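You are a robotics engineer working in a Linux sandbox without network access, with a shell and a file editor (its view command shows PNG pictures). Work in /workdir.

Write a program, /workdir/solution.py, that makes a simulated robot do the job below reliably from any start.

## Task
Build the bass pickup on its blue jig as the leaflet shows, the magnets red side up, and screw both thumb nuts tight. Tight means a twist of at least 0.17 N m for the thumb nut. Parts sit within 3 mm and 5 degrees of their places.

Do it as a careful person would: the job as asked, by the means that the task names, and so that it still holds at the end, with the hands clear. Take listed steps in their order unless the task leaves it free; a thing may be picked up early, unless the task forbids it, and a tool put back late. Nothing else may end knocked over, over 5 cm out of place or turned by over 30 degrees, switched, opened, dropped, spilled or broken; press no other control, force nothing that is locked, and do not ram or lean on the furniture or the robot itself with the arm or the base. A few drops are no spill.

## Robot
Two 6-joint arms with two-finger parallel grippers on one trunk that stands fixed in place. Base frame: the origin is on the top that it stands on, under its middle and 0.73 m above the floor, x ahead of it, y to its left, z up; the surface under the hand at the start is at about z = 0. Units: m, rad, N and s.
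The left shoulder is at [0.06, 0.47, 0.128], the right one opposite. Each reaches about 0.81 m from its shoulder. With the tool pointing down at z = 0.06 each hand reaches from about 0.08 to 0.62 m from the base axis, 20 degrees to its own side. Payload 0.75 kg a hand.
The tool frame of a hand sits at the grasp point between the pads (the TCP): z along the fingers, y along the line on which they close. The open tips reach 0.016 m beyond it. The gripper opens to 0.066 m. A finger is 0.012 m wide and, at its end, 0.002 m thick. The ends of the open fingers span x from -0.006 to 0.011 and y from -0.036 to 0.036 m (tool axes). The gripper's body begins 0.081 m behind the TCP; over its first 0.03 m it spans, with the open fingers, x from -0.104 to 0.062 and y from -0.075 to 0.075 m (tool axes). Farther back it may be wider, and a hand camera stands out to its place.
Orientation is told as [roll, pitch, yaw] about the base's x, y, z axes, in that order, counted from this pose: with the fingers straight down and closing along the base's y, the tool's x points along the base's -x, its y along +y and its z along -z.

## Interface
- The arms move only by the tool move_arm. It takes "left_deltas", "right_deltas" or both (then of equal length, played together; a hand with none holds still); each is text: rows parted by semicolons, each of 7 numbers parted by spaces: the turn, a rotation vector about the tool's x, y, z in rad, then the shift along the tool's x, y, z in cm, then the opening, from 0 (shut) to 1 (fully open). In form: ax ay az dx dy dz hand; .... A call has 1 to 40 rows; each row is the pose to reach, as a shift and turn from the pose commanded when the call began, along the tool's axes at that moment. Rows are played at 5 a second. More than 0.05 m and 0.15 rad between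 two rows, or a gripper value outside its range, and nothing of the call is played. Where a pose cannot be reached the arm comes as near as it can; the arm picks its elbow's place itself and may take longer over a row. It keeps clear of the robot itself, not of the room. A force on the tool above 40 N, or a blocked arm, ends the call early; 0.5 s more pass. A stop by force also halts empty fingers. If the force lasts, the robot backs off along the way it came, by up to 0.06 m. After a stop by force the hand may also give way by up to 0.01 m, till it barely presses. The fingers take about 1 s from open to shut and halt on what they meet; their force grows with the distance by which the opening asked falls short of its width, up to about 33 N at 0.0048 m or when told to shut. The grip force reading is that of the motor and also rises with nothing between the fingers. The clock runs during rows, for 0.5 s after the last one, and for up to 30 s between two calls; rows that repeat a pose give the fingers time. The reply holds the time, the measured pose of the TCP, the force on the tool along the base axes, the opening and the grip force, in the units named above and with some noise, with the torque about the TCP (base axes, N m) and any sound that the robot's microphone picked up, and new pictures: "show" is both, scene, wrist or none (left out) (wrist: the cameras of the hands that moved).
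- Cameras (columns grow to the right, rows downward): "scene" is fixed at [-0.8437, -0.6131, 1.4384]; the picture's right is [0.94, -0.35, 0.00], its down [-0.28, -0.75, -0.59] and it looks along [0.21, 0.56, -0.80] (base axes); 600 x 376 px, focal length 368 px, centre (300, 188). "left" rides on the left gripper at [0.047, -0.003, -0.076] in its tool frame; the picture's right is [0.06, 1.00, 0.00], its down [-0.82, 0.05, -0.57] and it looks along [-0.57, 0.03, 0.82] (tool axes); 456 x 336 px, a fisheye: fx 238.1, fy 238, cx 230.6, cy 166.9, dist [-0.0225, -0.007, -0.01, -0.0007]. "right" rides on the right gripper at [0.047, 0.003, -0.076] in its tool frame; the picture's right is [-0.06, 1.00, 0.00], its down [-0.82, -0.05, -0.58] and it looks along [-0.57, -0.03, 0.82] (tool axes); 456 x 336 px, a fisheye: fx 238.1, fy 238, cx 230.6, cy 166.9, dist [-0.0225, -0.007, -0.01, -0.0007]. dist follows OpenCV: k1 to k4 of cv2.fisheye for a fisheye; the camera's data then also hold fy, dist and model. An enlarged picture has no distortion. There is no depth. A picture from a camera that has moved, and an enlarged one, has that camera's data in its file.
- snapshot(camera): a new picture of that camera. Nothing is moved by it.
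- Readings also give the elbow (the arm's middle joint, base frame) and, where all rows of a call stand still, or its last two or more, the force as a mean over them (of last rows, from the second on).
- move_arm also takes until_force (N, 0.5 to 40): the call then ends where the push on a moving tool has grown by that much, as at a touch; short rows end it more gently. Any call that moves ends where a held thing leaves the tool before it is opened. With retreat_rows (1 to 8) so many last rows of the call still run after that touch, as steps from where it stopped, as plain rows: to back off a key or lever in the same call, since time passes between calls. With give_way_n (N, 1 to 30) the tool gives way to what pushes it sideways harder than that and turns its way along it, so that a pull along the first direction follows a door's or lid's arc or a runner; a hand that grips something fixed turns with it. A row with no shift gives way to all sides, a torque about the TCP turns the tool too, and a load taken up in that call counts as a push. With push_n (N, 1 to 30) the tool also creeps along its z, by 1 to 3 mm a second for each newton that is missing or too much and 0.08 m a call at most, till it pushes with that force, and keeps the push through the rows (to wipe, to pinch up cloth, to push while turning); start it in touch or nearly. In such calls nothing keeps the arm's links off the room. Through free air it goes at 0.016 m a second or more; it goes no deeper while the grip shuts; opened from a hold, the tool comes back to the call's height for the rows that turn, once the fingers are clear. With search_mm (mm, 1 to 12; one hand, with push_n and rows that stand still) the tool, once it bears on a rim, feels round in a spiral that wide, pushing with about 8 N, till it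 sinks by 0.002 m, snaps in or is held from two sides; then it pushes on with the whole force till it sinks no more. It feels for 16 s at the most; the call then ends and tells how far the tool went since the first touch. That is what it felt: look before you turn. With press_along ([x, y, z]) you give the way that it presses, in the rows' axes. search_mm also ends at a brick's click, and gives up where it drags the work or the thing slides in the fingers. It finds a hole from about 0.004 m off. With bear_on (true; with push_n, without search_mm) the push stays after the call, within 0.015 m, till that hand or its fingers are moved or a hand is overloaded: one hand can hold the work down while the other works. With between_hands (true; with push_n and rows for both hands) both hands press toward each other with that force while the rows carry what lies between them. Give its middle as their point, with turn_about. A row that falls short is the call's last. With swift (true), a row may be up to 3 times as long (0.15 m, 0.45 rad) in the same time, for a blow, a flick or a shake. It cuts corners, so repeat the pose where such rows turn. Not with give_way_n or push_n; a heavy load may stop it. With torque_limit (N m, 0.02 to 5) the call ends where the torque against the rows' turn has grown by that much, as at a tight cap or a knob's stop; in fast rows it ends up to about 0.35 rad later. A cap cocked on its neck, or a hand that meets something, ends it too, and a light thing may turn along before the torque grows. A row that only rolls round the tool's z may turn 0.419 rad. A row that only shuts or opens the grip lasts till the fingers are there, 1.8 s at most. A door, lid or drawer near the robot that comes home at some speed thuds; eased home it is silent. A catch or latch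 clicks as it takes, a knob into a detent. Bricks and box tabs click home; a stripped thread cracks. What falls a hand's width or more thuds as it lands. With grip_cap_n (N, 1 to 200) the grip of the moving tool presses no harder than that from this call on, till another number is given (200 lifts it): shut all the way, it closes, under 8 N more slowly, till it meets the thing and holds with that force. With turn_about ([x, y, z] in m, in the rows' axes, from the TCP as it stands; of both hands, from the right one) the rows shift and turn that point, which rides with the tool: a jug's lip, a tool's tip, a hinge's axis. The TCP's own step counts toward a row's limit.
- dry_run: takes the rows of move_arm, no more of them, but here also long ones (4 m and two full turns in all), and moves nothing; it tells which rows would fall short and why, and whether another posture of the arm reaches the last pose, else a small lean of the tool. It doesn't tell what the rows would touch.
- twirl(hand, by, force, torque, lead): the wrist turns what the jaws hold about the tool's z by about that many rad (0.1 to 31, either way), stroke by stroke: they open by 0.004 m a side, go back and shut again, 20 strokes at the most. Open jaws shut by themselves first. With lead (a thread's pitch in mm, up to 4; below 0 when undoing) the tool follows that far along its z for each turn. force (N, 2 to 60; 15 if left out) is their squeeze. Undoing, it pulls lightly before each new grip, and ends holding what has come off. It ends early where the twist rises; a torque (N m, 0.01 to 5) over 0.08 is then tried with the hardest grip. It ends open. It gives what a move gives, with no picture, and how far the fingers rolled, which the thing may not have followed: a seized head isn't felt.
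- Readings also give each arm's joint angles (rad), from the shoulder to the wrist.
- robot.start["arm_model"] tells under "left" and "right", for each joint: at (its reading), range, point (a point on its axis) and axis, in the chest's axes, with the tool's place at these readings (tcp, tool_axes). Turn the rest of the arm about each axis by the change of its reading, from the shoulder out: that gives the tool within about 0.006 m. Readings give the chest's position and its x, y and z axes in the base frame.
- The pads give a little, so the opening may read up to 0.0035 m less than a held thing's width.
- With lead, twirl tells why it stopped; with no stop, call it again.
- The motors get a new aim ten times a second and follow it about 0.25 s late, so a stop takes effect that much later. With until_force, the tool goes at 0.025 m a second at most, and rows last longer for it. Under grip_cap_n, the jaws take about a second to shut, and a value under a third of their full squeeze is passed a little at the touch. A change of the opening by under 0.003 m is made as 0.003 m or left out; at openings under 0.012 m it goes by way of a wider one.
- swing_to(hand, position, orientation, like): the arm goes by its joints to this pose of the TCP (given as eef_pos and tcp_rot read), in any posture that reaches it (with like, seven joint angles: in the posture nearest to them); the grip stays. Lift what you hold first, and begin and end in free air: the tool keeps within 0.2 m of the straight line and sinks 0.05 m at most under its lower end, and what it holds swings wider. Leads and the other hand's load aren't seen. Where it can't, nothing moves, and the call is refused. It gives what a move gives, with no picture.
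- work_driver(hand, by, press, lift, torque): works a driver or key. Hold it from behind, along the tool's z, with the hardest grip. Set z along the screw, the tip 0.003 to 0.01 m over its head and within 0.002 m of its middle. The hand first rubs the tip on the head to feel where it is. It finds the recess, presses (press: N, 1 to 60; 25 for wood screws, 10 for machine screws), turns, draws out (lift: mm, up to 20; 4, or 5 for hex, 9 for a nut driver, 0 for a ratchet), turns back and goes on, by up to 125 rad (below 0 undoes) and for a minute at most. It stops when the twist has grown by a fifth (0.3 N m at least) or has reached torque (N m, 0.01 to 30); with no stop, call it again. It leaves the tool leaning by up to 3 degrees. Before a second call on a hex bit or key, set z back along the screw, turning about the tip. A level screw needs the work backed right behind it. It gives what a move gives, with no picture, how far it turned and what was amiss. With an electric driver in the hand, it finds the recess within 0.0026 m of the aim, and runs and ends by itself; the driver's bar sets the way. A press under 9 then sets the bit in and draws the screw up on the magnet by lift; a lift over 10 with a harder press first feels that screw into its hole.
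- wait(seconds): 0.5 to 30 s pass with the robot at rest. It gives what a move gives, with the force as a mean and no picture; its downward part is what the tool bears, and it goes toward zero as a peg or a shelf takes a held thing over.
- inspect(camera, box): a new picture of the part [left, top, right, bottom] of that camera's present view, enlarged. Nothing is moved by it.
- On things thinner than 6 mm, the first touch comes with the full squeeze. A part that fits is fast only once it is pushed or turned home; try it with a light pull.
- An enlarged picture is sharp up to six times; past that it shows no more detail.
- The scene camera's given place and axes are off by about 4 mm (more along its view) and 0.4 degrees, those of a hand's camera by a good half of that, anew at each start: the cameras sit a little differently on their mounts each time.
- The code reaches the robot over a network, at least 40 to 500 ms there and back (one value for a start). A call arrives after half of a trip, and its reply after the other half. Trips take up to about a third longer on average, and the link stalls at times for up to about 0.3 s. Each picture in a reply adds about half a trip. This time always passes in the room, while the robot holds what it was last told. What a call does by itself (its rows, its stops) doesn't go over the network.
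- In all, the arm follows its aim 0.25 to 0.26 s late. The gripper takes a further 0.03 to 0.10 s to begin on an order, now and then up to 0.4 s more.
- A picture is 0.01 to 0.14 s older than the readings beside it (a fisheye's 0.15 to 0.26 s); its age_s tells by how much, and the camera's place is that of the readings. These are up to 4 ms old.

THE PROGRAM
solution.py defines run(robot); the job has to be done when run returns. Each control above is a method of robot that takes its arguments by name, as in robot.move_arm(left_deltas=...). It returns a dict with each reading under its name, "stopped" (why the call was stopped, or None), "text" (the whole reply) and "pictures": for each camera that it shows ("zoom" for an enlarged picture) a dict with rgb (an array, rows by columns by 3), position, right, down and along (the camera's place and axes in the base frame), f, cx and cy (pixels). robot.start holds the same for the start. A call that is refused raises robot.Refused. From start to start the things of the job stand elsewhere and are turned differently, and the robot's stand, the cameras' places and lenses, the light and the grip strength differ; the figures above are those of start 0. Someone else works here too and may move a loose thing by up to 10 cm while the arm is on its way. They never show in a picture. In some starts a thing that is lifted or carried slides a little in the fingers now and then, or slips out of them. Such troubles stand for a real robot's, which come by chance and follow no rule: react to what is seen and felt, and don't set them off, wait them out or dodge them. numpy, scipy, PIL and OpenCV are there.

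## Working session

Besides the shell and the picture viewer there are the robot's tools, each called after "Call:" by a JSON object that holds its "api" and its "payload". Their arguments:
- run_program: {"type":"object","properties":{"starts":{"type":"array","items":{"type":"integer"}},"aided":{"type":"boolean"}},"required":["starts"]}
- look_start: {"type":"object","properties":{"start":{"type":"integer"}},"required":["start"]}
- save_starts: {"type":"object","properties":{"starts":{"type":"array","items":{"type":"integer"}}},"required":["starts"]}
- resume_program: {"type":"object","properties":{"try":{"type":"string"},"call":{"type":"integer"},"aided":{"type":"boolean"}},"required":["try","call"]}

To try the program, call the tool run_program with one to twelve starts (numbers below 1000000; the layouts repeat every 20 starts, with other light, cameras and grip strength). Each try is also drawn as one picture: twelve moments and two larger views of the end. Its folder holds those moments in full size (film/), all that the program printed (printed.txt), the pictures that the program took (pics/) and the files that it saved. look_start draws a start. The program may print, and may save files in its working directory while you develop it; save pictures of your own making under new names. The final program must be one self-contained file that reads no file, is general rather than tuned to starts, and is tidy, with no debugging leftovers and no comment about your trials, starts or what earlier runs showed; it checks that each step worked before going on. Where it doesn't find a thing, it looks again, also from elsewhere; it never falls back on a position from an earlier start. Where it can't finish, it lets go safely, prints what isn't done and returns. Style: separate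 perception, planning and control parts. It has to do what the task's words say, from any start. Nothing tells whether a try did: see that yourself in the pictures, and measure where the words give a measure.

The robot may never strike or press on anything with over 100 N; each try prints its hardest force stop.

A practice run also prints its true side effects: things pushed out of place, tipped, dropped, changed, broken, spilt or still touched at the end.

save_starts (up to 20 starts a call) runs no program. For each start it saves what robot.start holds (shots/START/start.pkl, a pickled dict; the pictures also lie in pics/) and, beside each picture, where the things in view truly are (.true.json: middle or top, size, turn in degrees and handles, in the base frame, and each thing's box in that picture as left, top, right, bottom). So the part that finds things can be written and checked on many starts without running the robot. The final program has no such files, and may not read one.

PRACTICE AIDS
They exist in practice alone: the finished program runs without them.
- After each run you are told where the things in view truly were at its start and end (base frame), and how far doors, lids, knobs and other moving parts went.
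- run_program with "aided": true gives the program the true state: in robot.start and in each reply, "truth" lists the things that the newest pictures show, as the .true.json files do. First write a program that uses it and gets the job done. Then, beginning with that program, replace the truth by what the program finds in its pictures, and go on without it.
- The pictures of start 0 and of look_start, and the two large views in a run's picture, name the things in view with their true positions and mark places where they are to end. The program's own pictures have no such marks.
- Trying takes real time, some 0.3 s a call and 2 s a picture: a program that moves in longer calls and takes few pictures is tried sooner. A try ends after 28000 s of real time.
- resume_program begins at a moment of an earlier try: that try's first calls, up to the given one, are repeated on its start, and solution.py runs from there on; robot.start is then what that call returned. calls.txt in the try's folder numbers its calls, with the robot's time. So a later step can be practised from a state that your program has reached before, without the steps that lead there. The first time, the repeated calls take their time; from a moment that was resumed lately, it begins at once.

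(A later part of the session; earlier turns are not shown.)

```bash
cd /workdir; cat src/20_vision.py src/25_search.py
```

```text
# ======================================================================================
# Perception
# ======================================================================================

def camera_pose(picture):
    axes = np.array([picture["right"], picture["down"], picture["along"]]).T
    return pose(Rotation.from_matrix(axes).as_matrix(), picture["position"])


class Lens:
    """Maps points in a camera's frame to pixels: a pinhole, or a fisheye if dist is given."""

    def __init__(self, picture):
        self.focal = picture["f"]
        self.centre = np.array([picture["cx"], picture["cy"]]) - 0.5
        self.dist = picture.get("dist")
        self.size = np.array(picture["rgb"].shape[1::-1])

    def pixels(self, points):
        if self.dist is None:
            return points[..., :2] / np.maximum(points[..., 2:], 1e-3) * self.focal + self.centre
        radius = np.hypot(points[..., 0], points[..., 1]) + 1e-12
        angle = np.arctan2(radius, points[..., 2])
        bent = angle * np.polyval(np.r_[self.dist[::-1], 1.0], angle ** 2)
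        return points[..., :2] * (self.focal * bent / radius)[..., None] + self.centre

    def holds(self, pixels, border=2):
        return ((pixels >= border) & (pixels <= self.size - 1 - border)).all(axis=-1)


def sample(image, pixels):
    grid = pixels.astype(np.float32)
    values = cv2.remap(image, grid[..., 0], grid[..., 1], cv2.INTER_LINEAR, borderMode=cv2.BORDER_REPLICATE)
    return values.reshape(*pixels.shape[:-1], -1)


def grain_of(image, faint):
    """Each pixel's edge direction as (cos 2a, sin 2a), weighted by how clear the edge is."""
    gx, gy = (np.atleast_3d(cv2.Sobel(image, cv2.CV_32F, *d, scale=1 / 8)) for d in ((1, 0), (0, 1)))
    doubled = np.dstack([(gx * gx - gy * gy).sum(axis=2), 2 * (gx * gy).sum(axis=2)])
    return doubled / ((gx * gx + gy * gy).sum(axis=2, keepdims=True) + (2 * faint) ** 2)


class Tones:
    """A picture prepared for finding edges: in all its colours, or by blueness alone."""

    def __init__(self, rgb, tone):
        image = cv2.GaussianBlur(16 * np.sqrt(rgb.astype(np.float32) + 6), (0, 0), 0.7)
        if tone == "blue":
            image = 200 * (image[..., 2:] - image[..., :1]) / image.mean(axis=2, keepdims=True)
        self.image = image
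        self.faint = max(1.2, 1.1 * np.median(np.linalg.norm(image[:, 2:] - image[:, :-2], axis=2)))

    @cached_property
    def grain(self):
        return grain_of(self.image, self.faint)


class View:
    """A hand camera's picture, with the posture and finger opening it was taken at."""

    def __init__(self, picture, linkage, q, width):
        self.rgb = picture["rgb"]
        self.lens = Lens(picture)
        self.linkage, self.q, self.width = linkage, q, width
        self.tones = lru_cache(partial(Tones, self.rgb))
        self.others = []
        self.locate()

    def locate(self):
        """Places the view by the present calibration."""
        self.tool = self.linkage.true_tool(self.q)
        self.camera = self.tool @ self.linkage.true_mount()
        self.from_base = inverse(self.camera)
        self.eye = self.camera[:3, 3]

    def pixels(self, points):
        return self.lens.pixels(carry(self.from_base, points))

    def _screens(self):
        return self.others + [Thing(fingers(self.width), self.tool)]

    def sees(self, points, past=None):
        """Which points are in the picture and not behind a finger or another known thing."""
        seen = self.lens.holds(self.pixels(points))
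        if not seen.any():
            return seen
        rays = unit(points - self.eye)
        for thing in self._screens():
            middle = thing.middle - self.eye
            if thing.shape is not past and (rays @ middle).max() ** 2 > middle @ middle - thing.shape.radius ** 2:
                for planes in thing.shape.solids:
                    seen &= ~blocked(points, self.eye, moved_planes(thing.pose, planes), 0.4 * MM)
        return seen

    def uncovered(self):
        """A mask that is 1 away from the picture's border, the fingers and the known things."""
        mask = np.ones(self.rgb.shape[:2], np.uint8)
        for thing in self._screens():
            for lump in thing.shape.lumps:
                points = carry(self.from_base @ thing.pose, lump)
                if points[:, 2].min() > 0.002:
                    cv2.fillConvexPoly(mask, cv2.convexHull(self.lens.pixels(points).round().astype(np.int32)), 0)
        return cv2.erode(mask, np.ones((9, 9)), borderType=cv2.BORDER_CONSTANT, borderValue=0)

    def laid_flat(self, image, corner, step, size):
        """An image of this enlarged view as it falls on a level square grid, whose rows follow x."""
        grid = np.c_[(0, step, 0, 0), (step, 0, 0, 0), (*corner, 1)]
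        lens = np.c_[np.eye(3, 2) * self.lens.focal, (*self.lens.centre, 1)]
        return cv2.warpPerspective(image, lens @ self.from_base[:3] @ grid, (size, size), flags=cv2.INTER_LINEAR | cv2.WARP_INVERSE_MAP)

    def edges_of(self, shape, m):
        edges = shape.outline(carry(inverse(m), self.eye))
        return edges[self.sees(carry(m, edges[:, :3]), shape if shape.name == "fingers" else None)]

    def trace(self, edges, m):
        """Pixels of the edge samples, and the unit normals that point to their right."""
        at = self.pixels(carry(m, edges[:, :3]))
        along = unit(self.pixels(carry(m, edges[:, :3] + 1e-4 * edges[:, 3:6])) - at)
        return at, np.c_[-along[:, 1], along[:, 0]]

    def snap(self, shape, edges, m, reach):
        """Looks across each edge sample for the picture's edge: pixel, normal, clearness."""
        tones = self.tones(shape.tone)
        at, normal = self.trace(edges, m)
        along = np.c_[normal[:, 1], -normal[:, 0]]
        offsets = np.arange(-np.ceil(reach) - 1, np.ceil(reach) + 1.1, 0.5)
        lines = at[:, None] + normal[:, None] * offsets[:, None]
        profile = sum(sample(tones.image, lines + k * along[:, None]) for k in (-1, 0, 1)) / 3
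        change = (profile[:, 2:] - profile[:, :-2]) / tones.faint
        strength = np.linalg.norm(change, axis=2) * (edges[:, 6:7] * change.sum(axis=2) <= 0)
        before, here, after = strength[:, :-2], strength[:, 1:-1], strength[:, 2:]
        offsets = offsets[2:-2]
        peaks = here * ((here >= after) & (here > before))
        merit = peaks / (peaks + 4) * np.exp(-0.5 * (offsets / (0.7 * reach)) ** 2)
        best = (np.arange(len(edges)), np.argmax(merit, axis=1))
        bend = np.minimum(before[best] - 2 * here[best] + after[best], -1e-6)
        offset = offsets[best[1]] + np.clip(0.25 * (before[best] - after[best]) / bend, -0.25, 0.25)
        return at + normal * offset[:, None], normal, peaks[best]

    def scale_at(self, point):
        """Pixels per metre at this point."""
        return self.lens.focal / max(0.02, carry(self.from_base, point)[2])


@dataclass(eq=False)
class Sighting(Thing):
    """A thing as fitted to so many edge samples."""
    count: int = 0
    covariance: np.ndarray = None

    def support(self):
        return (self.score - 0.3) * self.count


def fit(views, shape, start, spread, reach=2 * MM, prior=None, shares=(1.0, 0.7, 0.45, 0.25, 0.0)):
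    """Pulls a shape onto the pictures' edges. Spread: how far it may be from the prior, per axis."""
    prior = start if prior is None else prior
    spread = np.maximum(spread, 1e-6)
    m = start
    for share in shares:
        found = []
        for view in views:
            edges = view.edges_of(shape, m)
            if len(edges):
                span = np.clip(share * reach * view.scale_at(m[:3, 3]), 2.0, 40.0)
                found.append((view, edges, span, *view.snap(shape, edges, m, span)))
        if not found:
            return Sighting(shape, m, 0.0, 0, np.diag(spread ** 2))

        def misses(trial):
            return np.concatenate([((view.pixels(carry(trial, edges[:, :3])) - at) * normal).sum(axis=1)
                                   for view, edges, _, at, normal, _ in found])

        clear = np.concatenate([clearness for *_, clearness in found])
        trust = np.clip((clear - 1) / 3, 0, 1)
        softness = np.concatenate([np.full(len(edges), max(0.45, span / 5)) for _, edges, span, *_ in found])
        miss = misses(m)
        slopes = np.array([(misses(m @ nudge(1e-5 * e)) - miss) / 1e-5 for e in np.eye(6)]).T
        away = difference(prior, m)
        step = np.zeros(6)
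        for widen in (2.5, 1.5, 1.0, 1.0):
            weights = trust / (1 + ((miss + slopes @ step) / (widen * softness)) ** 2) ** 2 / (3 * softness) ** 2
            covariance = np.linalg.inv(slopes.T @ (weights[:, None] * slopes) + np.diag(spread ** -2.0))
            step = -covariance @ (slopes.T @ (weights * miss) + away / spread ** 2)
        m = m @ nudge(step)
    hits = np.clip(clear - 1, 0, 1) * np.exp(-0.5 * (misses(m) / 0.9) ** 2)
    return Sighting(shape, m, float(hits.mean()), len(hits), covariance)


def slide(view, shape, poses, span, blur=1.0):
    """Of these poses, each shifted across the picture by up to span, the one that suits it best."""
    scale = view.scale_at(poses[0][:3, 3])
    stride = max(1, int(blur))
    ticks = np.arange(-int(span * scale / stride), int(span * scale / stride) + 1) * stride
    border = ticks[-1] + 1
    grain = cv2.GaussianBlur(view.tones(shape.tone).grain, (0, 0), blur)
    grain = cv2.copyMakeBorder(grain, border, border, border, border, cv2.BORDER_CONSTANT)
    best, best_pose = -np.inf, poses[0]
    for m in poses:
        edges = view.edges_of(shape, m)
        at, normal = view.trace(edges, m)
        merit = np.zeros((len(ticks), len(ticks)), np.float32)
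        for (x, y), (nx, ny) in zip(np.round(at).astype(int) + 1, normal):
            patch = grain[y:y + 2 * border - 1:stride, x:x + 2 * border - 1:stride]
            merit += patch @ np.float32([nx * nx - ny * ny, 2 * nx * ny])
        row, column = np.unravel_index(np.argmax(merit), merit.shape)
        if merit[row, column] / (len(edges) + 30) > best:
            best = merit[row, column] / (len(edges) + 30)
            best_pose = shift(*view.camera[:3, :2] @ (ticks[column], ticks[row]) / scale) @ m
    return best_pose


LOOSE = np.r_[[0.02] * 3, [0.1] * 3]
ROUGH = np.r_[[4 * MM] * 3, [0.15] * 3]
CLOSE = np.r_[[0.7 * MM] * 3, [0.01] * 3]


def acquire(view, shape, rough, span, swing=0.0, axis=UP, spread=LOOSE, blur=2.0):
    """Fits a shape that may be off by this span, and by this swing about an axis."""
    turns = np.linspace(-swing, swing, 1 + 2 * round(swing / 0.035))
    slid = slide(view, shape, [shape.turned(rough, turn(a * axis @ rough[:3, :3])) for a in turns], span, blur)
    reach = np.clip(7 / view.scale_at(slid[:3, 3]), 1.2 * MM, 3 * MM)
    return max((fit([view], shape, fit([view], shape, m, spread, reach).pose, spread, reach / 3) for m in (slid, rough)),
               key=Sighting.support)


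def spread_at(m, along, height, tip, swing):
    """Spreads along and about a pose's own axes, from those along and about the base's."""
    return np.sqrt(np.r_[np.square([along, along, height]) @ m[:3, :3] ** 2, np.square([tip, tip, swing]) @ m[:3, :3] ** 2])


def redness(views, m):
    """How red the top of a magnet at this pose shows: 1 to -1 from each view that sees it."""
    points = carry(m, [(x * MM, 0, 0.1 * MM) for x in np.linspace(-14, 14, 15)])
    votes = 0.0
    for view in views:
        seen = view.sees(points)
        if unit(view.eye - m[:3, 3]) @ m[:3, 2] > 0.25 and seen.sum() > 3:
            red, green, blue = np.median(sample(view.rgb, view.pixels(points[seen])[None])[0], axis=0)
            votes += np.clip(8 * (red - max(green, blue)) / (red + 10) - 2.2, -1, 1)
    return votes


def right_way_up(views, found):
    """Of a sighting and its doubles, the one that the views bear out best."""
    shape = found.shape
    starts = [found.pose] + [shape.turned(found.pose, double) for double in shape.doubles]
    if shape is MAGNET:
        return fit(views, shape, max(starts, key=partial(redness, views)), CLOSE, 0.6 * MM)
    return max((fit(views, shape, m, CLOSE, 0.5 * MM) for m in starts), key=Sighting.support)


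class Relief:
    """The views' edges, gathered on a stack of level grids. What stands in a grid's plane
    falls on the same cells from every view, so a part's edges can be looked up there."""

    WAYS = 8        # edge directions told apart
    UNIT = 500      # what one view counts in the whole-number sums

    def __init__(self, views, tone, low, high, cell):
        self.low, self.cell = np.array(low, float), cell
        self.steps = np.array([cell, cell, 2 * cell])
        nx, ny, nz = np.ceil((high - self.low) / self.steps).astype(int) + 1
        total = np.zeros((nz, nx, ny, 3), np.int16)
        for view in views:
            self._gather(view, tone, total)
        angles = 2 * np.pi * np.arange(self.WAYS) / self.WAYS
        self.layers = np.zeros((self.WAYS, nz, nx, ny), np.int8)
        for k, sums in enumerate(total):
            mean = sums[..., :2] / (sums[..., 2:] + np.float32(0.7 * self.UNIT))
            for way, angle in enumerate(angles):
                self.layers[way, k] = mean @ np.float32([np.cos(angle), -np.sin(angle)]) * 60

    def _gather(self, view, tone, total):
        """Lays the view flat on the middle grid, and from there onto the others."""
        middle = self.low[2] + self.steps[2] * len(total) / 2
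        origin = view.eye[:2] - 0.3
        lay_flat = partial(view.laid_flat, corner=(*origin, middle), step=self.cell / 2, size=int(1.2 / self.cell))
        tones, open_ground = view.tones(tone), lay_flat(view.uncovered())
        grain = grain_of(lay_flat(tones.image), tones.faint) * open_ground[..., None]
        flat = (self.UNIT * np.dstack([2 * cv2.GaussianBlur(grain, (0, 0), 1.5), open_ground])).astype(np.int16)
        for k, layer in enumerate(total):
            scale = (view.eye[2] - middle) / (view.eye[2] - self.low[2] - k * self.steps[2])
            x0, y0 = (view.eye[:2] + scale * (self.low[:2] - view.eye[:2]) - origin) / (self.cell / 2)
            warp = np.array([[2 * scale, 0, y0], [0, 2 * scale, x0]])
            layer += cv2.warpAffine(flat, warp, layer.shape[1::-1], flags=cv2.INTER_LINEAR | cv2.WARP_INVERSE_MAP)

    def _stencil(self, shape, m):
        """Cells and directions of the edges that show from above; no one direction may outweigh the rest."""
        edges = [shape.outline(carry(inverse(m), UP))]
        if shape.is_round and abs(m[2, 2]) > 0.9:
            edges += [circle(x, 0, z, radius, 12) for x, radius, top, bottom in shape.flanks
                      for z in np.arange(bottom, top - 2 * MM, 5 * MM)]
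        edges = np.vstack(edges)
        along = edges[:, 3:6] @ m[:3, :3].T
        ways = np.round(np.arctan2(along[:, 1], along[:, 0]) * self.WAYS / np.pi) % self.WAYS
        stencil = np.c_[np.round(carry(m, edges[:, :3]) / self.steps), ways][np.abs(along[:, 2]) < 0.7].astype(int)
        stencil = stencil[np.unique(stencil // (2, 2, 1, 2), axis=0, return_index=True)[1]]
        groups = [stencil[stencil[:, 3] == way] for way in range(self.WAYS)]
        most = max(6, len(stencil) // 6)
        return np.vstack([group[::1 + len(group) // most] for group in groups])

    def match(self, shape, attitudes, rise):
        """Places for the shape, best first, with its lowest point up to rise above the lowest grid."""
        pad = int(shape.radius / self.cell) + 2
        depth, nx, ny = self.layers[0].shape
        best, which = np.zeros((nx - 2 * pad, ny - 2 * pad), np.float32), np.zeros((2, nx - 2 * pad, ny - 2 * pad), int)
        poses = [raised(m, -shape.lowest(m)) for m in (attitude @ shift(*-shape.middle) for attitude in attitudes)]
        for index, m in enumerate(poses):
            stencil = self._stencil(shape, m)
            levels = min(int(rise / self.steps[2]) + 1, depth - stencil[:, 2].max())
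            merit = np.zeros((levels, *best.shape), np.int16)
            for i, j, k, way in stencil:
                merit += self.layers[way][k:k + levels, pad + i:nx - pad + i, pad + j:ny - pad + j]
            top = merit.max(axis=0) / np.float32(len(stencil) + 10)
            better = top > best
            best[better], which[0, better], which[1, better] = top[better], index, merit[:, better].argmax(axis=0)
        peaks = np.argwhere((best == cv2.dilate(best, np.ones((7, 7)))) & (best > 0))
        peaks = peaks[np.argsort(-best[tuple(peaks.T)])[:200]]
        return [shift(*self.low + self.steps * (i + pad, j + pad, which[1, i, j])) @ poses[which[0, i, j]] for i, j in peaks]


def attitudes_of(shape, lies, cell):
    """Each way of lying, turned about the upright in steps of about a cell at the shape's ends."""
    count = int(np.pi * shape.radius / (1.6 * cell))
    attitudes = []
    for lie in lies:
        if shape.is_round and abs(lie[2, 2]) > 0.99:
            attitudes.append(lie)
        else:
            halves = 2 if shape is NUT else 1
            attitudes += [rot_z(np.pi * k / count) @ lie for k in range(halves * count)]
    return attitudes


def examine(views, shape, start):
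    """Fits a shape to all views that show it; each view is then scored with some slack of its own."""
    views = [view for view in views if len(view.edges_of(shape, start)) > 15]
    found = fit(views, shape, fit(views, shape, start, ROUGH, 2.5 * MM).pose, ROUGH, 1.2 * MM)
    apart = [fit([view], shape, found.pose, CLOSE, 0.8 * MM, shares=(1.0, 0.0)) for view in views]
    count = sum(sighting.count for sighting in apart)
    score = sum(sighting.score * sighting.count for sighting in apart) / (count + 20)
    if shape is MAGNET:
        score += 0.15 * np.clip(max(redness(views, shape.turned(found.pose, roll)) for roll in rolls(0, 90, 180, 270)) - 1, -1, 1)
    return Sighting(shape, found.pose, score, count, found.covariance)


def search(views, shape, low, high, count, lies=None, admits=None):
    """Sightings, best first, of a shape whose middle is over the box and whose foot is in it.

    admits: tells whether a thing could be at its pose at all.
    """
    cell = float(np.clip(shape.radius / 20, 1.25 * MM, 2.5 * MM))
    lies = shape.lies if lies is None else lies
    tallest = max(np.ptp(carry(lie, shape.corners)[:, 2]) for lie in lies)
    border = np.array([1, 1, 0]) * (shape.radius + 3 * cell)
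    relief = Relief(views, shape.tone, low - border, high + border + UP * tallest, cell)
    starts = (Thing(shape, m) for m in relief.match(shape, attitudes_of(shape, lies, cell), high[2] - low[2]))
    sightings = (examine(views, shape, start.pose) for start in itertools.islice(filter(admits, starts), count))
    return sorted(sightings, key=lambda found: -found.score)


def free_spots(views, jig):
    """Spots on the board near the jig where the views show no edges."""
    cell = 2 * MM
    x, y = np.meshgrid(np.arange(-0.25, 0.25, cell), np.arange(-0.15, 0.16, cell))
    points = carry(level(jig), np.dstack([x, y, np.full_like(x, BOARD_TOP - jig[2, 3])]))
    edgy, seen = np.zeros((2, *x.shape))
    for view in views:
        pixels, tones = view.pixels(points), view.tones("colour")
        inside = sample(view.uncovered(), pixels)[..., 0] == 1
        edgy += inside * (np.linalg.norm(grain_of(sample(tones.image, pixels), 2 * tones.faint), axis=2) > 0.5)
        seen += inside
    room = cell * cv2.distanceTransform(np.pad((seen > 1) & (edgy < 0.6 * seen), 1).astype(np.uint8), cv2.DIST_L2, 5)[1:-1, 1:-1]
    return list(points[::10, ::10][room[::10, ::10] > 22 * MM][:, :2])
```

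```bash
cd /workdir; cat src/60_scout.py
```

```text
# ======================================================================================
# Finding things with the hand cameras
# ======================================================================================

class Failure(Exception):
    """The job cannot go on."""


class Scout:
    """Calibrates the arms and keeps the bench's list of things up to date."""

    SURVEY_BOX = (130, 0, 330, 170)
    FINGER_BOX = (150, 100, 310, 240)
    # Views for the calibration: distance, and yaw and pitch of the left hand (the right one mirrors it).
    LANDMARK_VIEWS = ((0.2, 0, 0.3), (0.21, 1.3, 0), (0.26, -0.6, -0.3), (0.18, -1.57, 0), (0.26, -1.57, 0.35), (0.2, -2.9, 0))
    JIG_VIEWS = ((0.22, -2.6, 0), (0.2, -1.57, -0.15), (0.22, -0.6, -0.3))
    LIKELY, CLEAR, SURE = 0.38, 0.45, 0.55      # scores of sightings
    STAGGERS = (0.05, -0.05, 0.0)               # by how much the stations shift when a survey is repeated

    def __init__(self, crew):
        self.crew, self.bench, self.planner = crew, crew.bench, crew.planner
        self.letdowns = []
        self.surveys = Counter()

    # ---- calibration ----

    def calibrate(self):
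        """Each arm views its fingers, a flat landmark on its side and the jig from several postures."""
        calibration = Calibration(list(self.crew.arms))
        for arm, landmark in zip(self.crew.arms.values(), (FRAME, HOLDER)):
            self._view_landmark(calibration, arm, landmark, self.LANDMARK_VIEWS)
            view = arm.photograph(self.FINGER_BOX)
            calibration.add(view, acquire(view, fingers(view.width), view.tool, 8 * MM))
            self._view_landmark(calibration, arm, JIG, self.JIG_VIEWS)
        self.bench.place_jig(calibration.places[JIG])
        self.bench.fixed = [Thing(HOLDER, calibration.places[HOLDER])]
        say("calibrated", [(s.name, m[:3, 3] * 1e3) for s, m in calibration.places.items()], [k.errors * 1e3 for k in self.crew.arms])  # dev

    def _view_landmark(self, calibration, arm, shape, stances):
        """Adds the views to the calibration; starts over if they do not agree, as when the thing was moved."""
        side = np.sign(arm.linkage.shoulder[1])
        for x, y in ((0.3, 0.0), (0.36, 0.06), (0.26, -0.06), (0.33, 0.12)):
            kept = len(calibration.records)
            known = shape in calibration.places
            if not known:
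                m = self._spot(arm, shape, (x, side * (y + (0.06 if shape is JIG else 0.21))))
                if m is None:
                    continue
                calibration.places[shape] = m
            for distance, yaw, pitch in stances:
                m = calibration.places[shape]
                if self.crew.travel(arm, self.planner.viewpoint(arm.linkage, m[:3, 3], distance, side * yaw, pitch), 0.04):
                    view = arm.look_at(carry(m, shape.corners), 22 * MM)
                    found = self._fit_landmark(view, shape, m)
                    say(" landmark", shape.name, round(found.score, 2), difference(m, found.pose) * 1e3); show(view, found)  # dev
                    if found.score > 0.3:
                        calibration.add(view, found)
                        calibration.solve()
            if calibration.agreeing(kept) > len(stances) / 2:
                return
            del calibration.records[kept:]
            if not known:
                del calibration.places[shape]
        raise Failure("the %s was not found" % shape.name)

    def _spot(self, arm, shape, place):
        """A landmark's rough pose, from one wide picture around the place; None if it does not show."""
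        self.crew.travel(arm, self.planner.viewpoint(arm.linkage, np.r_[place, BOARD_TOP], 0.29, 0, row=85), 0.04)
        view = arm.photograph((100, 0, 360, 190))
        foot = np.r_[place, TOPS[shape] + shape.lowest(np.eye(4))]
        rough = search([view], shape, foot - (0.12, 0.14, 0), foot + (0.12, 0.14, 0), 4)
        found = max((self._fit_landmark(view, shape, level(s.pose)) for s in rough), key=lambda s: s.score, default=None)
        say(" spot", shape.name, [round(s.score, 2) for s in rough], found.score, found.pose[:3, 3] * 1e3); show(view, found)  # dev
        if found is None or found.score < 0.3:
            return None
        return raised(level(found.pose), TOPS[shape] - found.pose[2, 3])

    def find_jig(self, arm):
        """Finds the jig anew, in case it has been pushed or moved."""
        m = self._spot(arm, JIG, self.bench.jig[:2, 3])
        if m is not None:
            self.bench.place_jig(m)

    @staticmethod
    def _fit_landmark(view, shape, m):
        """Fits a level landmark, trying several distances since the camera's height is not yet known."""
        starts = [shift(*share * (view.eye - m[:3, 3])) @ m for share in (0, -0.05, 0.05)]
        spread = np.r_[[0.02] * 3, [0.02 if shape is JIG else 0.1] * 3]
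        return max((acquire(view, shape, start, 35 * MM, 0.14, spread=spread) for start in starts), key=lambda s: s.score)

    # ---- surveys ----

    def _views_of(self, stations, distance):
        """A picture from each station: a point on the board and the yaw to look at it with."""
        views = []
        for target, yaw in stations:
            target = np.r_[target, BOARD_TOP]
            nearest = self.crew.arm_for(target)
            for arm in sorted(self.crew.arms.values(), key=lambda arm: arm is not nearest):
                if self.crew.travel(arm, self.planner.viewpoint(arm.linkage, target, distance, yaw, row=85), arm.FULL_WIDTH):
                    views.append(arm.photograph(self.SURVEY_BOX))
                    break
        return views

    def survey(self, shapes, stagger=0.0, height=21 * MM):
        """Looks over the whole bench for the parts of these shapes that are not accounted for."""
        x, y = self.bench.board[:2, 3]
        columns = y + stagger + np.array([-0.35, -0.19, -0.03, 0.13, 0.29])
        stations = []
        for side in (columns[columns < 0], columns[columns >= 0][::-1]):
            facing = -np.sign(side[0]) * 3.0
            rows = [(x + dx + stagger / 3, column) for k, column in enumerate(side) for dx in (-0.08, 0.07)[::(-1) ** k]]
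            stations += [(target, 0.0) for target in rows] + [(target, facing) for target in rows[::-1]]
        views = self._views_of(stations, 0.29)
        self._take_stock(views, shapes, np.array([0.08, y - 0.47, 0]), np.array([x + 0.2, y + 0.42, height]))
        if not self.bench.free_spots:
            self.bench.free_spots = free_spots(views, self.bench.board)

    def search_around(self, shape, place, span, height=21 * MM):
        """Looks for a part near a place, from all round."""
        side = -np.sign(self.crew.arm_for(place).linkage.shoulder[1])
        views = self._views_of([(place[:2], side * yaw) for yaw in (-1.4, 0, 1.5, 3.0)], 0.15 + 1.2 * span)
        self._take_stock(views, [shape], np.r_[place[:2] - span, 0], np.r_[place[:2] + span, height])

    def _take_stock(self, views, shapes, low, high):
        for shape in shapes:
            for lies in [[lie] for lie in shape.lies] if shape is POLE else [shape.lies]:
                missing = (sum(seat.shape is shape and seat not in self.bench.built for seat in SEATS)
                           - sum(self.trust(part) > self.SURE for part in self._listed(shape)))
                if missing > 0 and views:
                    self._add_best(views, shape, lies, missing, low, high)

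    def _add_best(self, views, shape, lies, missing, low, high):
        for view in views:
            view.others = self.bench.things()
        sightings = sorted(search(views, shape, low, high, 10 + 5 * missing, lies, self.bench.admits), key=self.trust, reverse=True)
        say(" stock", shape.name, [(round(self.trust(s), 2), *np.round(s.middle * 1e3).astype(int).tolist()) for s in sightings[:missing + 2]])  # dev
        for found in sightings:
            if missing and found.score > self.LIKELY and self.bench.admits(found):
                found.pose = self.bench.grounded(shape, shape.squared(right_way_up(views, found).pose, 8 * DEG))
                self.bench.loose.append(found)
                missing -= 1

    def _listed(self, shape):
        return [part for part in self.bench.loose if part.shape is shape]

    def trust(self, part):
        """A part's score, less what earlier failures at that place take off."""
        return part.score - 0.2 * sum(other.shape is part.shape and np.linalg.norm(other.middle - part.middle) < 6 * MM
                                      for other in self.letdowns)

    def candidates(self, shape):
        """The loose parts of a shape, after a survey if there is no likely one. Of those that are sure, the tilted
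        and the ones near the trunk come first, as the later seats allow fewer grasps."""
        if all(self.trust(part) < self.LIKELY for part in self._listed(shape)) and self.surveys[shape] < len(self.STAGGERS):
            self.survey([shape], self.STAGGERS[self.surveys[shape]], self.bench.safe_height())
            self.surveys[shape] += 1
        return sorted(self._listed(shape),
                      key=lambda part: (-min(self.trust(part), self.SURE), part.middle[0] + abs(part.pose[2, 2])))

    def doubt(self, part):
        self.letdowns.append(Thing(part.shape, part.pose))

    def look_again(self, part):
        """Strikes a part that is not as listed; one that was surely there is looked for around its place."""
        self.bench.loose.remove(part)
        was_sure = self.trust(part) > self.SURE
        self.doubt(part)
        if was_sure:
            self.search_around(part.shape, part.middle, 0.11, max(21 * MM, part.middle[2]))

    # ---- close looks ----

    def sight_part(self, arm, part, m):
        """A loose part as the hand sees it from close by, or None if it is not there."""
        shape = part.shape
        view = arm.look_at(carry(m, shape.corners), 8 * MM)
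        view.others = self.bench.things(but=part)
        swing = 0.0 if shape.is_round and abs(m[2, 2]) > 0.9 else 0.07

        def attempt(tip):
            start = shape.turned(m, tip)
            return acquire(view, shape, start, 7 * MM, swing, spread=spread_at(start, 6 * MM, 3 * MM, 0.08, 0.1), blur=3.0)

        found = attempt(np.eye(4))
        if found.score < 0.8 and shape.tips:
            found = max([found, *map(attempt, shape.tips)], key=Sighting.support)
        flat = shape.squared(found.pose)
        if flat is not found.pose:
            found = fit([view], shape, flat, spread_at(flat, 2 * MM, 2 * MM, 0.006, 0.05), 0.6 * MM)
        if shape.doubles:
            found = right_way_up([view], found)
        say("  sight", shape.name, round(found.score, 2), found.count, difference(m, found.pose) * 1e3); show(view, found)  # dev
        return found if found.score > self.CLEAR and found.count > 20 else None

    def sight_jig(self, view, seat, jig, screens, span):
        """The jig, judged by the part that guides this seat; it keeps the given pose if that does not show."""
        shape, offset = (JIG, np.eye(4)) if seat.guide is None else (seat.guide.shape, seat.guide.offset)
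        view.others = self.bench.stack(jig, but=[seat.guide]) + screens
        spread = spread_at(jig, span, min(span / 2, 2.5 * MM), 0.005, 3 * max(span, 5 * MM))
        found = acquire(view, shape, jig @ offset, span, 12 * (span - 5 * MM) * (span > 5 * MM), spread=spread)
        say("  stack", shape.name, round(found.score, 2), found.count, difference(jig @ offset, found.pose) * 1e3)  # dev
        self.last = found  # dev
        return Thing(JIG, found.pose @ inverse(offset) if found.score > self.LIKELY else jig, found.score)

    def sight_held(self, view, load, span, screens):
        """The part in the hand, in the tool's frame; it keeps the given pose if it does not show."""
        view.others = screens
        m, axes = view.tool @ load.pose, load.pose[:3, :3] ** 2
        spread = np.sqrt(np.r_[np.square([span, 0.5 * MM, span]) @ axes, np.square([0.03, 30 * span, 0.03]) @ axes])
        found = acquire(view, load.shape, m, span, 60 * span, view.tool[:3, 1], spread)
        say("  held", load.shape.name, round(found.score, 2), found.count, difference(m, found.pose) * 1e3)  # dev
        self.last_held = found  # dev
        return Thing(load.shape, inverse(view.tool) @ found.pose if found.score > self.LIKELY else load.pose, found.score)

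    def sight_fit(self, arm, seat, jig, span):
        """The jig and the held part in one picture, so that the arm's own errors drop out."""
        corners = carry(arm.tool @ arm.load.pose, seat.shape.corners)
        view = arm.look_at(np.vstack([corners, self._surroundings(seat, jig)]), 3 * MM + span)
        load = self.sight_held(view, arm.load, span, self.bench.stack(jig))
        found = self.sight_jig(view, seat, jig, [Thing(seat.shape, view.tool @ load.pose)], span)
        show(view, self.last, self.last_held)  # dev
        return found, load

    @staticmethod
    def _surroundings(seat, jig):
        """What a picture has to show for the seat's guide to be found in it."""
        if seat.guide is None:
            return carry(jig, JIG.corners[JIG.corners[:, 0] * seat.offset[0, 3] >= 0])
        return carry(jig @ seat.offset, block(max(25 * MM, seat.shape.radius), 14 * MM, 0, -3 * MM))

    def sight_nut(self, arm, m):
        """The nut on its stud; it keeps the pose that it was last seen at if it does not show."""
        view = arm.look_at(carry(m, NUT.corners), 8 * MM)
        view.others = [thing for thing in self.bench.stack() if thing.shape is not NUT]
        spread = spread_at(m, 2 * MM, 3 * MM, 0.01, 0.015)
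        found = max((acquire(view, NUT, raised(m, rise * MM), 3 * MM, spread=spread) for rise in (1, -1.5)), key=Sighting.support)
        say("  nut", round(found.score, 2), found.count, (found.pose - m)[:3, 3] * 1e3, "in tool", (inverse(arm.tool) @ found.pose)[:3, 3] * 1e3); show(view, found)  # dev
        return level(found.pose) if found.score > self.LIKELY else m

    # ---- checks of what has been built ----

    def check(self, arm, seats, jig):
        """Checks that the seats hold their parts, from more sides where in doubt. A seat that does not
        counts as empty again, and its part is looked for."""
        seen = {seat: [] for seat in seats}
        for yaw in (None, 0.0, 1.57, -1.57, 0.8):
            if yaw is not None:
                middle = carry(jig, np.mean([seat.offset[:3, 3] for seat in seats], axis=0))
                self.crew.travel(arm, self.planner.viewpoint(arm.linkage, middle, 0.15, yaw), arm.FULL_WIDTH)
            view = arm.look_at(np.vstack([self._surroundings(seat, jig) for seat in seats]), 6 * MM)
            for seat in seats:
                seen[seat].append(self._sight_seated(view, seat, jig))
            seats = [seat for seat in seats if not self._bear_out(seen[seat], seat)]
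            if not seats:
                return
        for seat in seats:
            self.bench.built.remove(seat)
        for seat in seats:
            best = max(seen[seat], key=Sighting.support)
            if best.score > self.SURE and best.pose[2, 3] > 0:
                self.bench.loose.append(replace(best, pose=self.bench.jig @ seat.offset @ best.pose))
            else:
                self.search_around(seat.shape, carry(jig, seat.offset[:3, 3]), 0.07, self.bench.safe_height())

    def _sight_seated(self, view, seat, jig):
        """What shows in a seat or over it, with its pose in the seat's frame."""
        jig = self.sight_jig(view, seat, jig, [], 3 * MM).pose
        m = jig @ seat.offset
        view.others = self.bench.stack(jig, but=[seat])
        spread = spread_at(m, 0.6 * MM, 3 * MM, 0.03, 0.015)
        fits = [fit([view], seat.shape, raised(m, rise), spread, 1.2 * MM) for rise in np.arange(0, seat.entry + 2 * MM, 2 * MM)]
        found = fits[0] if fits[0].score > 0.8 else max(fits, key=Sighting.support)
        if seat.shape is MAGNET and redness([view], found.pose) <= 0:
            found.score = 0.0
        say("  seated", seat.shape.name, round(found.score, 2), found.count, difference(m, found.pose) * 1e3, SEATS.index(seat)); show(view, self.last, found)  # dev
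        return replace(found, pose=inverse(m) @ found.pose)

    def _bear_out(self, sightings, seat):
        """Whether one good sighting or two fair ones show a part at home in its seat."""
        scores = [found.score for found in sightings
                  if found.count > 12 and np.hypot(*found.pose[:2, 3]) < 2.5 * MM and tilt(found.pose) < 3 * DEG
                  and abs(found.pose[2, 3]) < min(2.2 * MM, 0.4 * seat.entry)]
        return sum(2 if score > 0.7 else score > self.SURE for score in scores) >= 2
```

```bash
cd /workdir; cat src/70_job.py
```

```text
# ======================================================================================
# The job
# ======================================================================================

class Fitting:
    """A held part on its way into its seat. Heights count from where it is to sit."""

    ABOVE = 3 * MM      # how high over its guide the part is lined up

    def __init__(self, arm, scout, move):
        self.arm, self.scout, self.move, self.seat = arm, scout, move, move.seat
        self.jig = scout.bench.jig
        self.offset = inverse(self.jig) @ move.place.pose
        self.aside = self.seat.aside if move.place.drop else 0.0

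    def look(self, *spans):
        """Measures the part and its seat, more widely while one is unclear; tells whether the seat showed."""
        for span in spans:
            jig, self.arm.load = self.scout.sight_fit(self.arm, self.seat, self.jig, span)
            self.jig = jig.pose
            if min(jig.score, self.arm.load.score) > Scout.SURE:
                break
        return jig.score > Scout.CLEAR

    def tool_at(self, height, aside=0.0):
        return self.jig @ shift(0, aside, height) @ self.offset @ inverse(self.arm.load.pose)

    def part_on_jig(self):
        return inverse(self.jig) @ self.arm.tool @ self.arm.load.pose

    def height(self):
        return self.part_on_jig()[2, 3] - self.offset[2, 3]

    def feet(self):
        """The points that enter first, in the part's frame."""
        shape = self.seat.shape
        half = 0.0 if shape.is_round else 0.85 * shape.corners[:, 0].max()
        return np.array([(x, 0, 0) for x in (-half, half)]) + shape.middle + self.offset[2, :3] * (shape.lowest(np.eye(4)) - shape.middle[2])

    def miss(self):
        """How far the part's worse end is beside its guide."""
        return np.hypot(*(carry(self.part_on_jig(), self.feet()) - carry(self.offset, self.feet()))[:, :2].T).max()

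    def lowest_height(self):
        """The height at which the part is home or the fingers can follow no farther."""
        planned = self.move.place.drop + (self.offset @ self.move.grasp.tool)[2, 3]
        return max(self.seat.thread, planned - (self.offset @ inverse(self.arm.load.pose))[2, 3])

    def is_down(self):
        say("  in", self.height() * 1e3, self.lowest_height() * 1e3, self.miss() * 1e3)  # dev
        return self.height() < self.lowest_height() + 1.5 * MM

    def has_entered(self):
        """Whether both of the part's ends are in their guides."""
        return self.height() + abs(self.part_on_jig()[2, 0]) * 0.8 * self.seat.shape.radius < self.seat.entry - 2 * MM

    def line_up(self):
        """Brings the part just above its guide, so that the shoulder alone can lower it in; tells whether it is there."""
        arm, entry = self.arm, self.seat.entry
        arm.straight(self.tool_at(entry + self.ABOVE + 1 * MM, self.aside), 5 * MM, free=self.height() > entry)
        self.look(1.5 * MM, 5 * MM)
        q = arm.linkage.joints_for(self.tool_at(entry))
        if q is not None:
            above = arm.linkage.true_tool(q + arm.shoulder_turn(self.ABOVE))
            foot = carry(arm.load.pose, self.feet().mean(axis=0))
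            arm.settle(above, foot, 0.7 * MM, 1.8 * MM, 0.45 * MM / self.seat.shape.radius, 7)
        return self.miss() < (1.3 if self.aside else 2.0) * MM

    def lower(self):
        """Lowers the part, feeling for the way where it is held up; tells whether it went in."""
        arm = self.arm
        arm.dip(self.height() - max(self.lowest_height() - 2 * MM, self.seat.entry - 5 * MM))
        for _ in range(6):
            before = self.height()
            if not self.is_down():
                arm.straight(raised(arm.tool, -min(12 * MM, before - self.lowest_height() + 5 * MM)), 4 * MM)
            if not self.is_down() and self.height() > before - 7 * MM:
                arm.feel_in(-self.jig[:3, 2], 3 * MM, 5)
                if not self.is_down():
                    self.look(5 * MM)
                    if not self.has_entered() or self.height() > before - 1 * MM:
                        return False
            if self.is_down():
                return True
        return False

    def lower_beside(self):
        """Lowers the part till a finger almost touches its neighbour; tells whether it will drop in from there."""
        for _ in range(3):
            excess = self.height() - self.lowest_height()
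            if abs(excess) > 0.9 * MM:
                self.arm.dip(excess)
        self.look(1.5 * MM, 5 * MM)
        return self.is_down() and self.height() > self.lowest_height() - 2 * MM and self.miss() < 1.25 * MM

    def set_in(self):
        """One try at getting the part into its guide."""
        return self.line_up() and (self.lower_beside() if self.aside else self.lower())

    def let_go(self):
        if self.aside:
            self.arm.let_go(self.move.grasp.width + 3 * MM, pressing=False)
        else:
            self.arm.let_go(self.move.place.opening)


class Screwing:
    """A thumb nut on its stud, run down in long strokes of the wrist and tightened in short ones."""

    OPENING = 36 * MM
    DEPTH = 8 * MM      # how far the fingers reach down the nut's head
    SNUG = 0.08         # N m
    LIMITS = (0.24, 0.24, 0.24, 0.22, 0.2, 0.19, 0.18, 0.18)    # N m; lower only where the fingers slip first

    def __init__(self, crew, scout, fitting):
        self.crew, self.scout, self.arm = crew, scout, fitting.arm
        self.seat_height = carry(fitting.jig, fitting.seat.offset[:3, 3])[2]
        self.nut = level(fitting.jig @ shift(z=fitting.seat.thread) @ fitting.seat.offset)
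        self.arm.load = None
        self.found = self.snug = self.tight = False
        self.posture = None

    def screw_down(self):
        """Takes the nut as far as it goes; on a second call the hand first comes back to it."""
        if self.posture is not None:
            self.crew.travel(self.arm, self.posture, self.OPENING)
        self.snug = self.snug or self._run_down()
        self.tight = self.snug and self._tighten()
        self.arm.let_go(self.OPENING)
        self.posture = self.arm.q

    def _take_hold(self, roll_back, offset):
        """Lets go, turns the hand back and grips the nut anew, so far off the wrist's axis."""
        arm = self.arm
        arm.relax(self.OPENING)
        arm.roll(-roll_back, 0.4)
        for _ in range(3):
            self.nut = self.scout.sight_nut(arm, self.nut)
            target = (shift(*self.nut[:3, 3]) @ rot_z(heading(arm.tool) + np.pi) @ pose(TOOL_DOWN)
                      @ shift(-offset, 0, self.DEPTH - FINGERTIP[2]))
            if gap(arm.tool, target) > 10 * MM:
                arm.straight(target, 5 * MM, free=True)
                continue
            arm.settle(target, FINGERTIP, 0.9 * MM, 1.1 * MM, 0.2, 4)
            arm.grip(0)
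            self.found = arm.holds(TWIRLING_GRASP.width)
            if self.found:
                break
            arm.grip(self.OPENING)
        return self.found

    def _run_down(self):
        """Turns the nut till it bears on the cover; where it binds early, it is turned back first."""
        arm = self.arm
        for _ in range(14):
            if not self._take_hold(2 * np.pi, 0.4 * MM):
                return False
            if not arm.roll(2 * np.pi, 0.35, torque_limit=self.SNUG):
                stopped_by_torque = arm.met_torque()
                arm.ease()
                if stopped_by_torque and self.nut[2, 3] - self.seat_height < 3 * MM:
                    return True
                arm.roll(-np.pi, 0.35)
        return False

    def _tighten(self):
        """Twists the nut, held near the middle of the pads, till the wrist has met the torque twice."""
        arm, met = self.arm, 0
        for limit in self.LIMITS:
            if met == 2 or not self._take_hold(1.1, 2.3 * MM):
                break
            q0 = arm.q[5]  # dev
            arm.roll(0.9, 0.2, torque_limit=limit)
            say("  TWIST", limit, arm.met_torque(), (arm.q[5] - q0) / DEG, arm.reply[arm.side + "_wrist_torque"][2], arm.reply[arm.side + "_grip_force"], nut_yaws())  # dev
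            met += arm.met_torque()
            arm.ease()
        return met > 0


class Builder:
    """Fills the seats in the leaflet's order, checking each step and trying anew where one fails."""

    ATTEMPTS = 16       # moves and searches for one seat

    def __init__(self, robot):
        self.crew = Crew(robot)
        self.bench, self.planner = self.crew.bench, self.crew.planner
        self.scout = Scout(self.crew)
        self.move = None
        self.screwings = []

    def prepare(self):
        self.scout.calibrate()
        self.scout.survey([FRAME, COVER, PLATE, COIL, MAGNET, NUT, POLE])

    def empty_seats(self):
        return [seat for seat in SEATS if seat not in self.bench.built]

    def assemble(self):
        attempts = Counter()
        while self.empty_seats():
            seat = self.empty_seats()[0]
            checkpoint(self)  # dev
            if attempts[seat] == self.ATTEMPTS:
                raise Failure("the %s did not go in" % seat.shape.name)
            self.planner.unrest = 0.1 * attempts[seat]
            attempts[seat] += 1
            try:
                self._work_on(seat)
            except Exception as trouble:    # a refused call or a fit gone wrong is one more failed attempt
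                print("A step for the %s failed: %r" % (seat.shape.name, trouble))
                say(_tb.format_exc())  # dev
            self._empty_hands()

    def retighten(self):
        """Goes over the nuts again, since tightening the second one eases the first."""
        for screwing in self.screwings:
            if screwing is self.screwings[0] or not screwing.tight:
                screwing.screw_down()
        if not all(screwing.tight for screwing in self.screwings):
            raise Failure("a thumb nut could not be shown to be tight")

    def finish(self):
        self._empty_hands()
        for arm in self.crew.arms.values():
            self.crew.park(arm)

    def _work_on(self, seat):
        """Moves a part into the seat or nearer to it; where none can be taken, looks again."""
        parts = self.scout.candidates(seat.shape)
        for part in parts:
            self.move = move = self.planner.plan(part, seat)
            if move:
                say("MOVE", seat.shape.name, SEATS.index(seat), part.middle * 1e3, describe(self, move))  # dev
                arm = self.crew.arms[move.linkage]
                if self._pick(arm, part):
                    return self._build_in(arm) if move.seat else self._set_down(arm, move.place)
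                return None
        say("  NO PLAN", [(part.middle * 1e3, tilt(part.pose) / DEG) for part in parts])  # dev
        return self.scout.look_again(parts[0]) if parts else None

    # ---- taking and putting down ----

    def _pick(self, arm, part):
        """Looks at the part from close by, takes it and lifts it."""
        shape, grasp, pick = part.shape, self.move.grasp, self.move.pick
        if not self.crew.travel(arm, arm.linkage.joints_for(pick.pose @ grasp.tool @ shift(z=-STANDOFF)), pick.opening):
            return False
        found = self.scout.sight_part(arm, part, pick.pose)
        if found is None:
            self.scout.look_again(part)
            return False
        part.pose, part.score = self.bench.grounded(shape, found.pose), found.score
        change = difference(pick.pose, part.pose)
        if np.linalg.norm(change[:3]) > 6 * MM or np.linalg.norm(change[3:]) > 8 * DEG:
            return False
        if not self._close_on(arm, found.pose @ grasp.tool, 0.1 if shape.is_round else 0.02):
            self.scout.doubt(part)
            return False
        self.bench.loose.remove(part)
        arm.load = Thing(shape, inverse(grasp.tool))
        arm.straight(raised(arm.tool, self.bench.lift_for(part)), 7 * MM)
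        return self._still_holds(arm)

    def _close_on(self, arm, target, yaw_tolerance):
        """Takes the fingers to the target and shuts them; they draw back unless they hold the part."""
        above = target @ shift(z=-7 * MM)
        arm.straight(above, free=True)
        arm.settle(above, FINGERTIP, 1.2 * MM, 2 * MM, yaw_tolerance, 4)
        arm.straight(target, 5 * MM)
        arm.settle(target, FINGERTIP, 0.9 * MM, 0.7 * MM, yaw_tolerance, 5)
        if gap(arm.tool @ shift(*FINGERTIP), target @ shift(*FINGERTIP)) < 2.5 * MM:
            arm.grip(0)
            say("  gripped", arm.width * 1e3, arm.reply[arm.side + "_grip_force"], difference(target, arm.tool) * 1e3)  # dev
            if arm.holds(self.move.grasp.width):
                return True
            arm.grip(self.move.pick.opening)
        arm.straight(target @ shift(z=-STANDOFF))
        return False

    def _still_holds(self, arm):
        """Whether the part is still in the hand; if not, it is looked for below."""
        if arm.holds(self.move.grasp.width):
            return True
        say("  LOST", arm.width * 1e3)  # dev
        shape, arm.load = arm.load.shape, None
        self.scout.search_around(shape, carry(arm.tool, FINGERTIP), 0.11, self.bench.safe_height())
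        return False

    def _carry(self, arm, tool):
        for _ in range(3):
            arrived = self.crew.travel(arm, arm.linkage.joints_for(tool))
            if not self._still_holds(arm):
                return False
            if arrived:
                break
        return True

    def _set_down(self, arm, stance):
        """Stands the held part on the bench."""
        shape = arm.load.shape
        if not self._carry(arm, raised(stance.pose @ self.move.grasp.tool, 12 * MM)):
            return
        view = arm.look_at(carry(arm.tool @ arm.load.pose, shape.corners), 8 * MM)
        held = self.scout.sight_held(view, arm.load, 5 * MM, []).pose
        show(view, self.scout.last_held)  # dev
        above = raised(stance.pose @ inverse(held), 4 * MM)
        arm.straight(above, 5 * MM, free=True)
        arm.settle(above, held[:3, 3], 3 * MM, 1.5 * MM, 0.1, 3)
        for _ in range(4):
            height = arm.tool[2, 3]
            arm.dip(2.5 * MM)
            if height - arm.tool[2, 3] < 1.2 * MM and shape.lowest(arm.tool @ held) < shape.lowest(stance.pose) + 2.5 * MM:
                break
        say("  set down", (arm.tool @ held)[:3, 3] * 1e3, stance.pose[:3, 3] * 1e3)  # dev
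        self.bench.loose.append(Thing(shape, self.bench.grounded(shape, shape.squared(arm.tool @ held))))
        arm.let_go(stance.opening)

    def _empty_hands(self):
        """Puts a part that is still held back where it was taken."""
        for arm in self.crew.arms.values():
            if arm.load:
                arm.straight(raised(arm.tool, self.bench.lift_for(Thing(arm.load.shape, arm.tool @ arm.load.pose))), 5 * MM)
                self._set_down(arm, self.move.pick)

    # ---- building in ----

    def _build_in(self, arm):
        """Carries the held part to its seat, sets it in and checks that it sits there."""
        seat, fitting = self.move.seat, Fitting(arm, self.scout, self.move)
        for searched in (False, True):
            if not self._carry(arm, fitting.tool_at(seat.entry + HOVER, fitting.aside)):
                return
            if fitting.look(5 * MM, 10 * MM) or searched:
                break
            self.scout.find_jig(arm)
            fitting.jig = self.bench.jig
        for _ in range(7):
            went_in = fitting.set_in()
            if not self._still_holds(arm):
                return
            if went_in:
                self.bench.place_jig(fitting.jig)
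                self.bench.built.append(seat)
                return self._screw_on(fitting) if seat.thread else self._leave_in(fitting)

    def _leave_in(self, fitting):
        """Lets the part go and checks it; after the last of its kind, checks them all."""
        fitting.let_go()
        kind = [seat for seat in SEATS if seat.shape is fitting.seat.shape]
        complete = all(seat in self.bench.built for seat in kind)
        self.scout.check(fitting.arm, kind if complete else [fitting.seat], fitting.jig)

    def _screw_on(self, fitting):
        screwing = Screwing(self.crew, self.scout, fitting)
        screwing.screw_down()
        if screwing.found or screwing.snug:
            self.screwings.append(screwing)
        else:
            self.bench.built.remove(fitting.seat)
            self.scout.search_around(NUT, screwing.nut[:3, 3], 0.09, self.bench.safe_height())


def run(robot):
    builder = Builder(robot)
    try:
        builder.prepare()
        builder.assemble()
        builder.retighten()
    except (Failure, robot.Refused) as trouble:
        print("Not finished: %s. Not built in: %s." % (trouble, ", ".join(seat.shape.name for seat in builder.empty_seats()) or "nothing"))
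    builder.finish()
```

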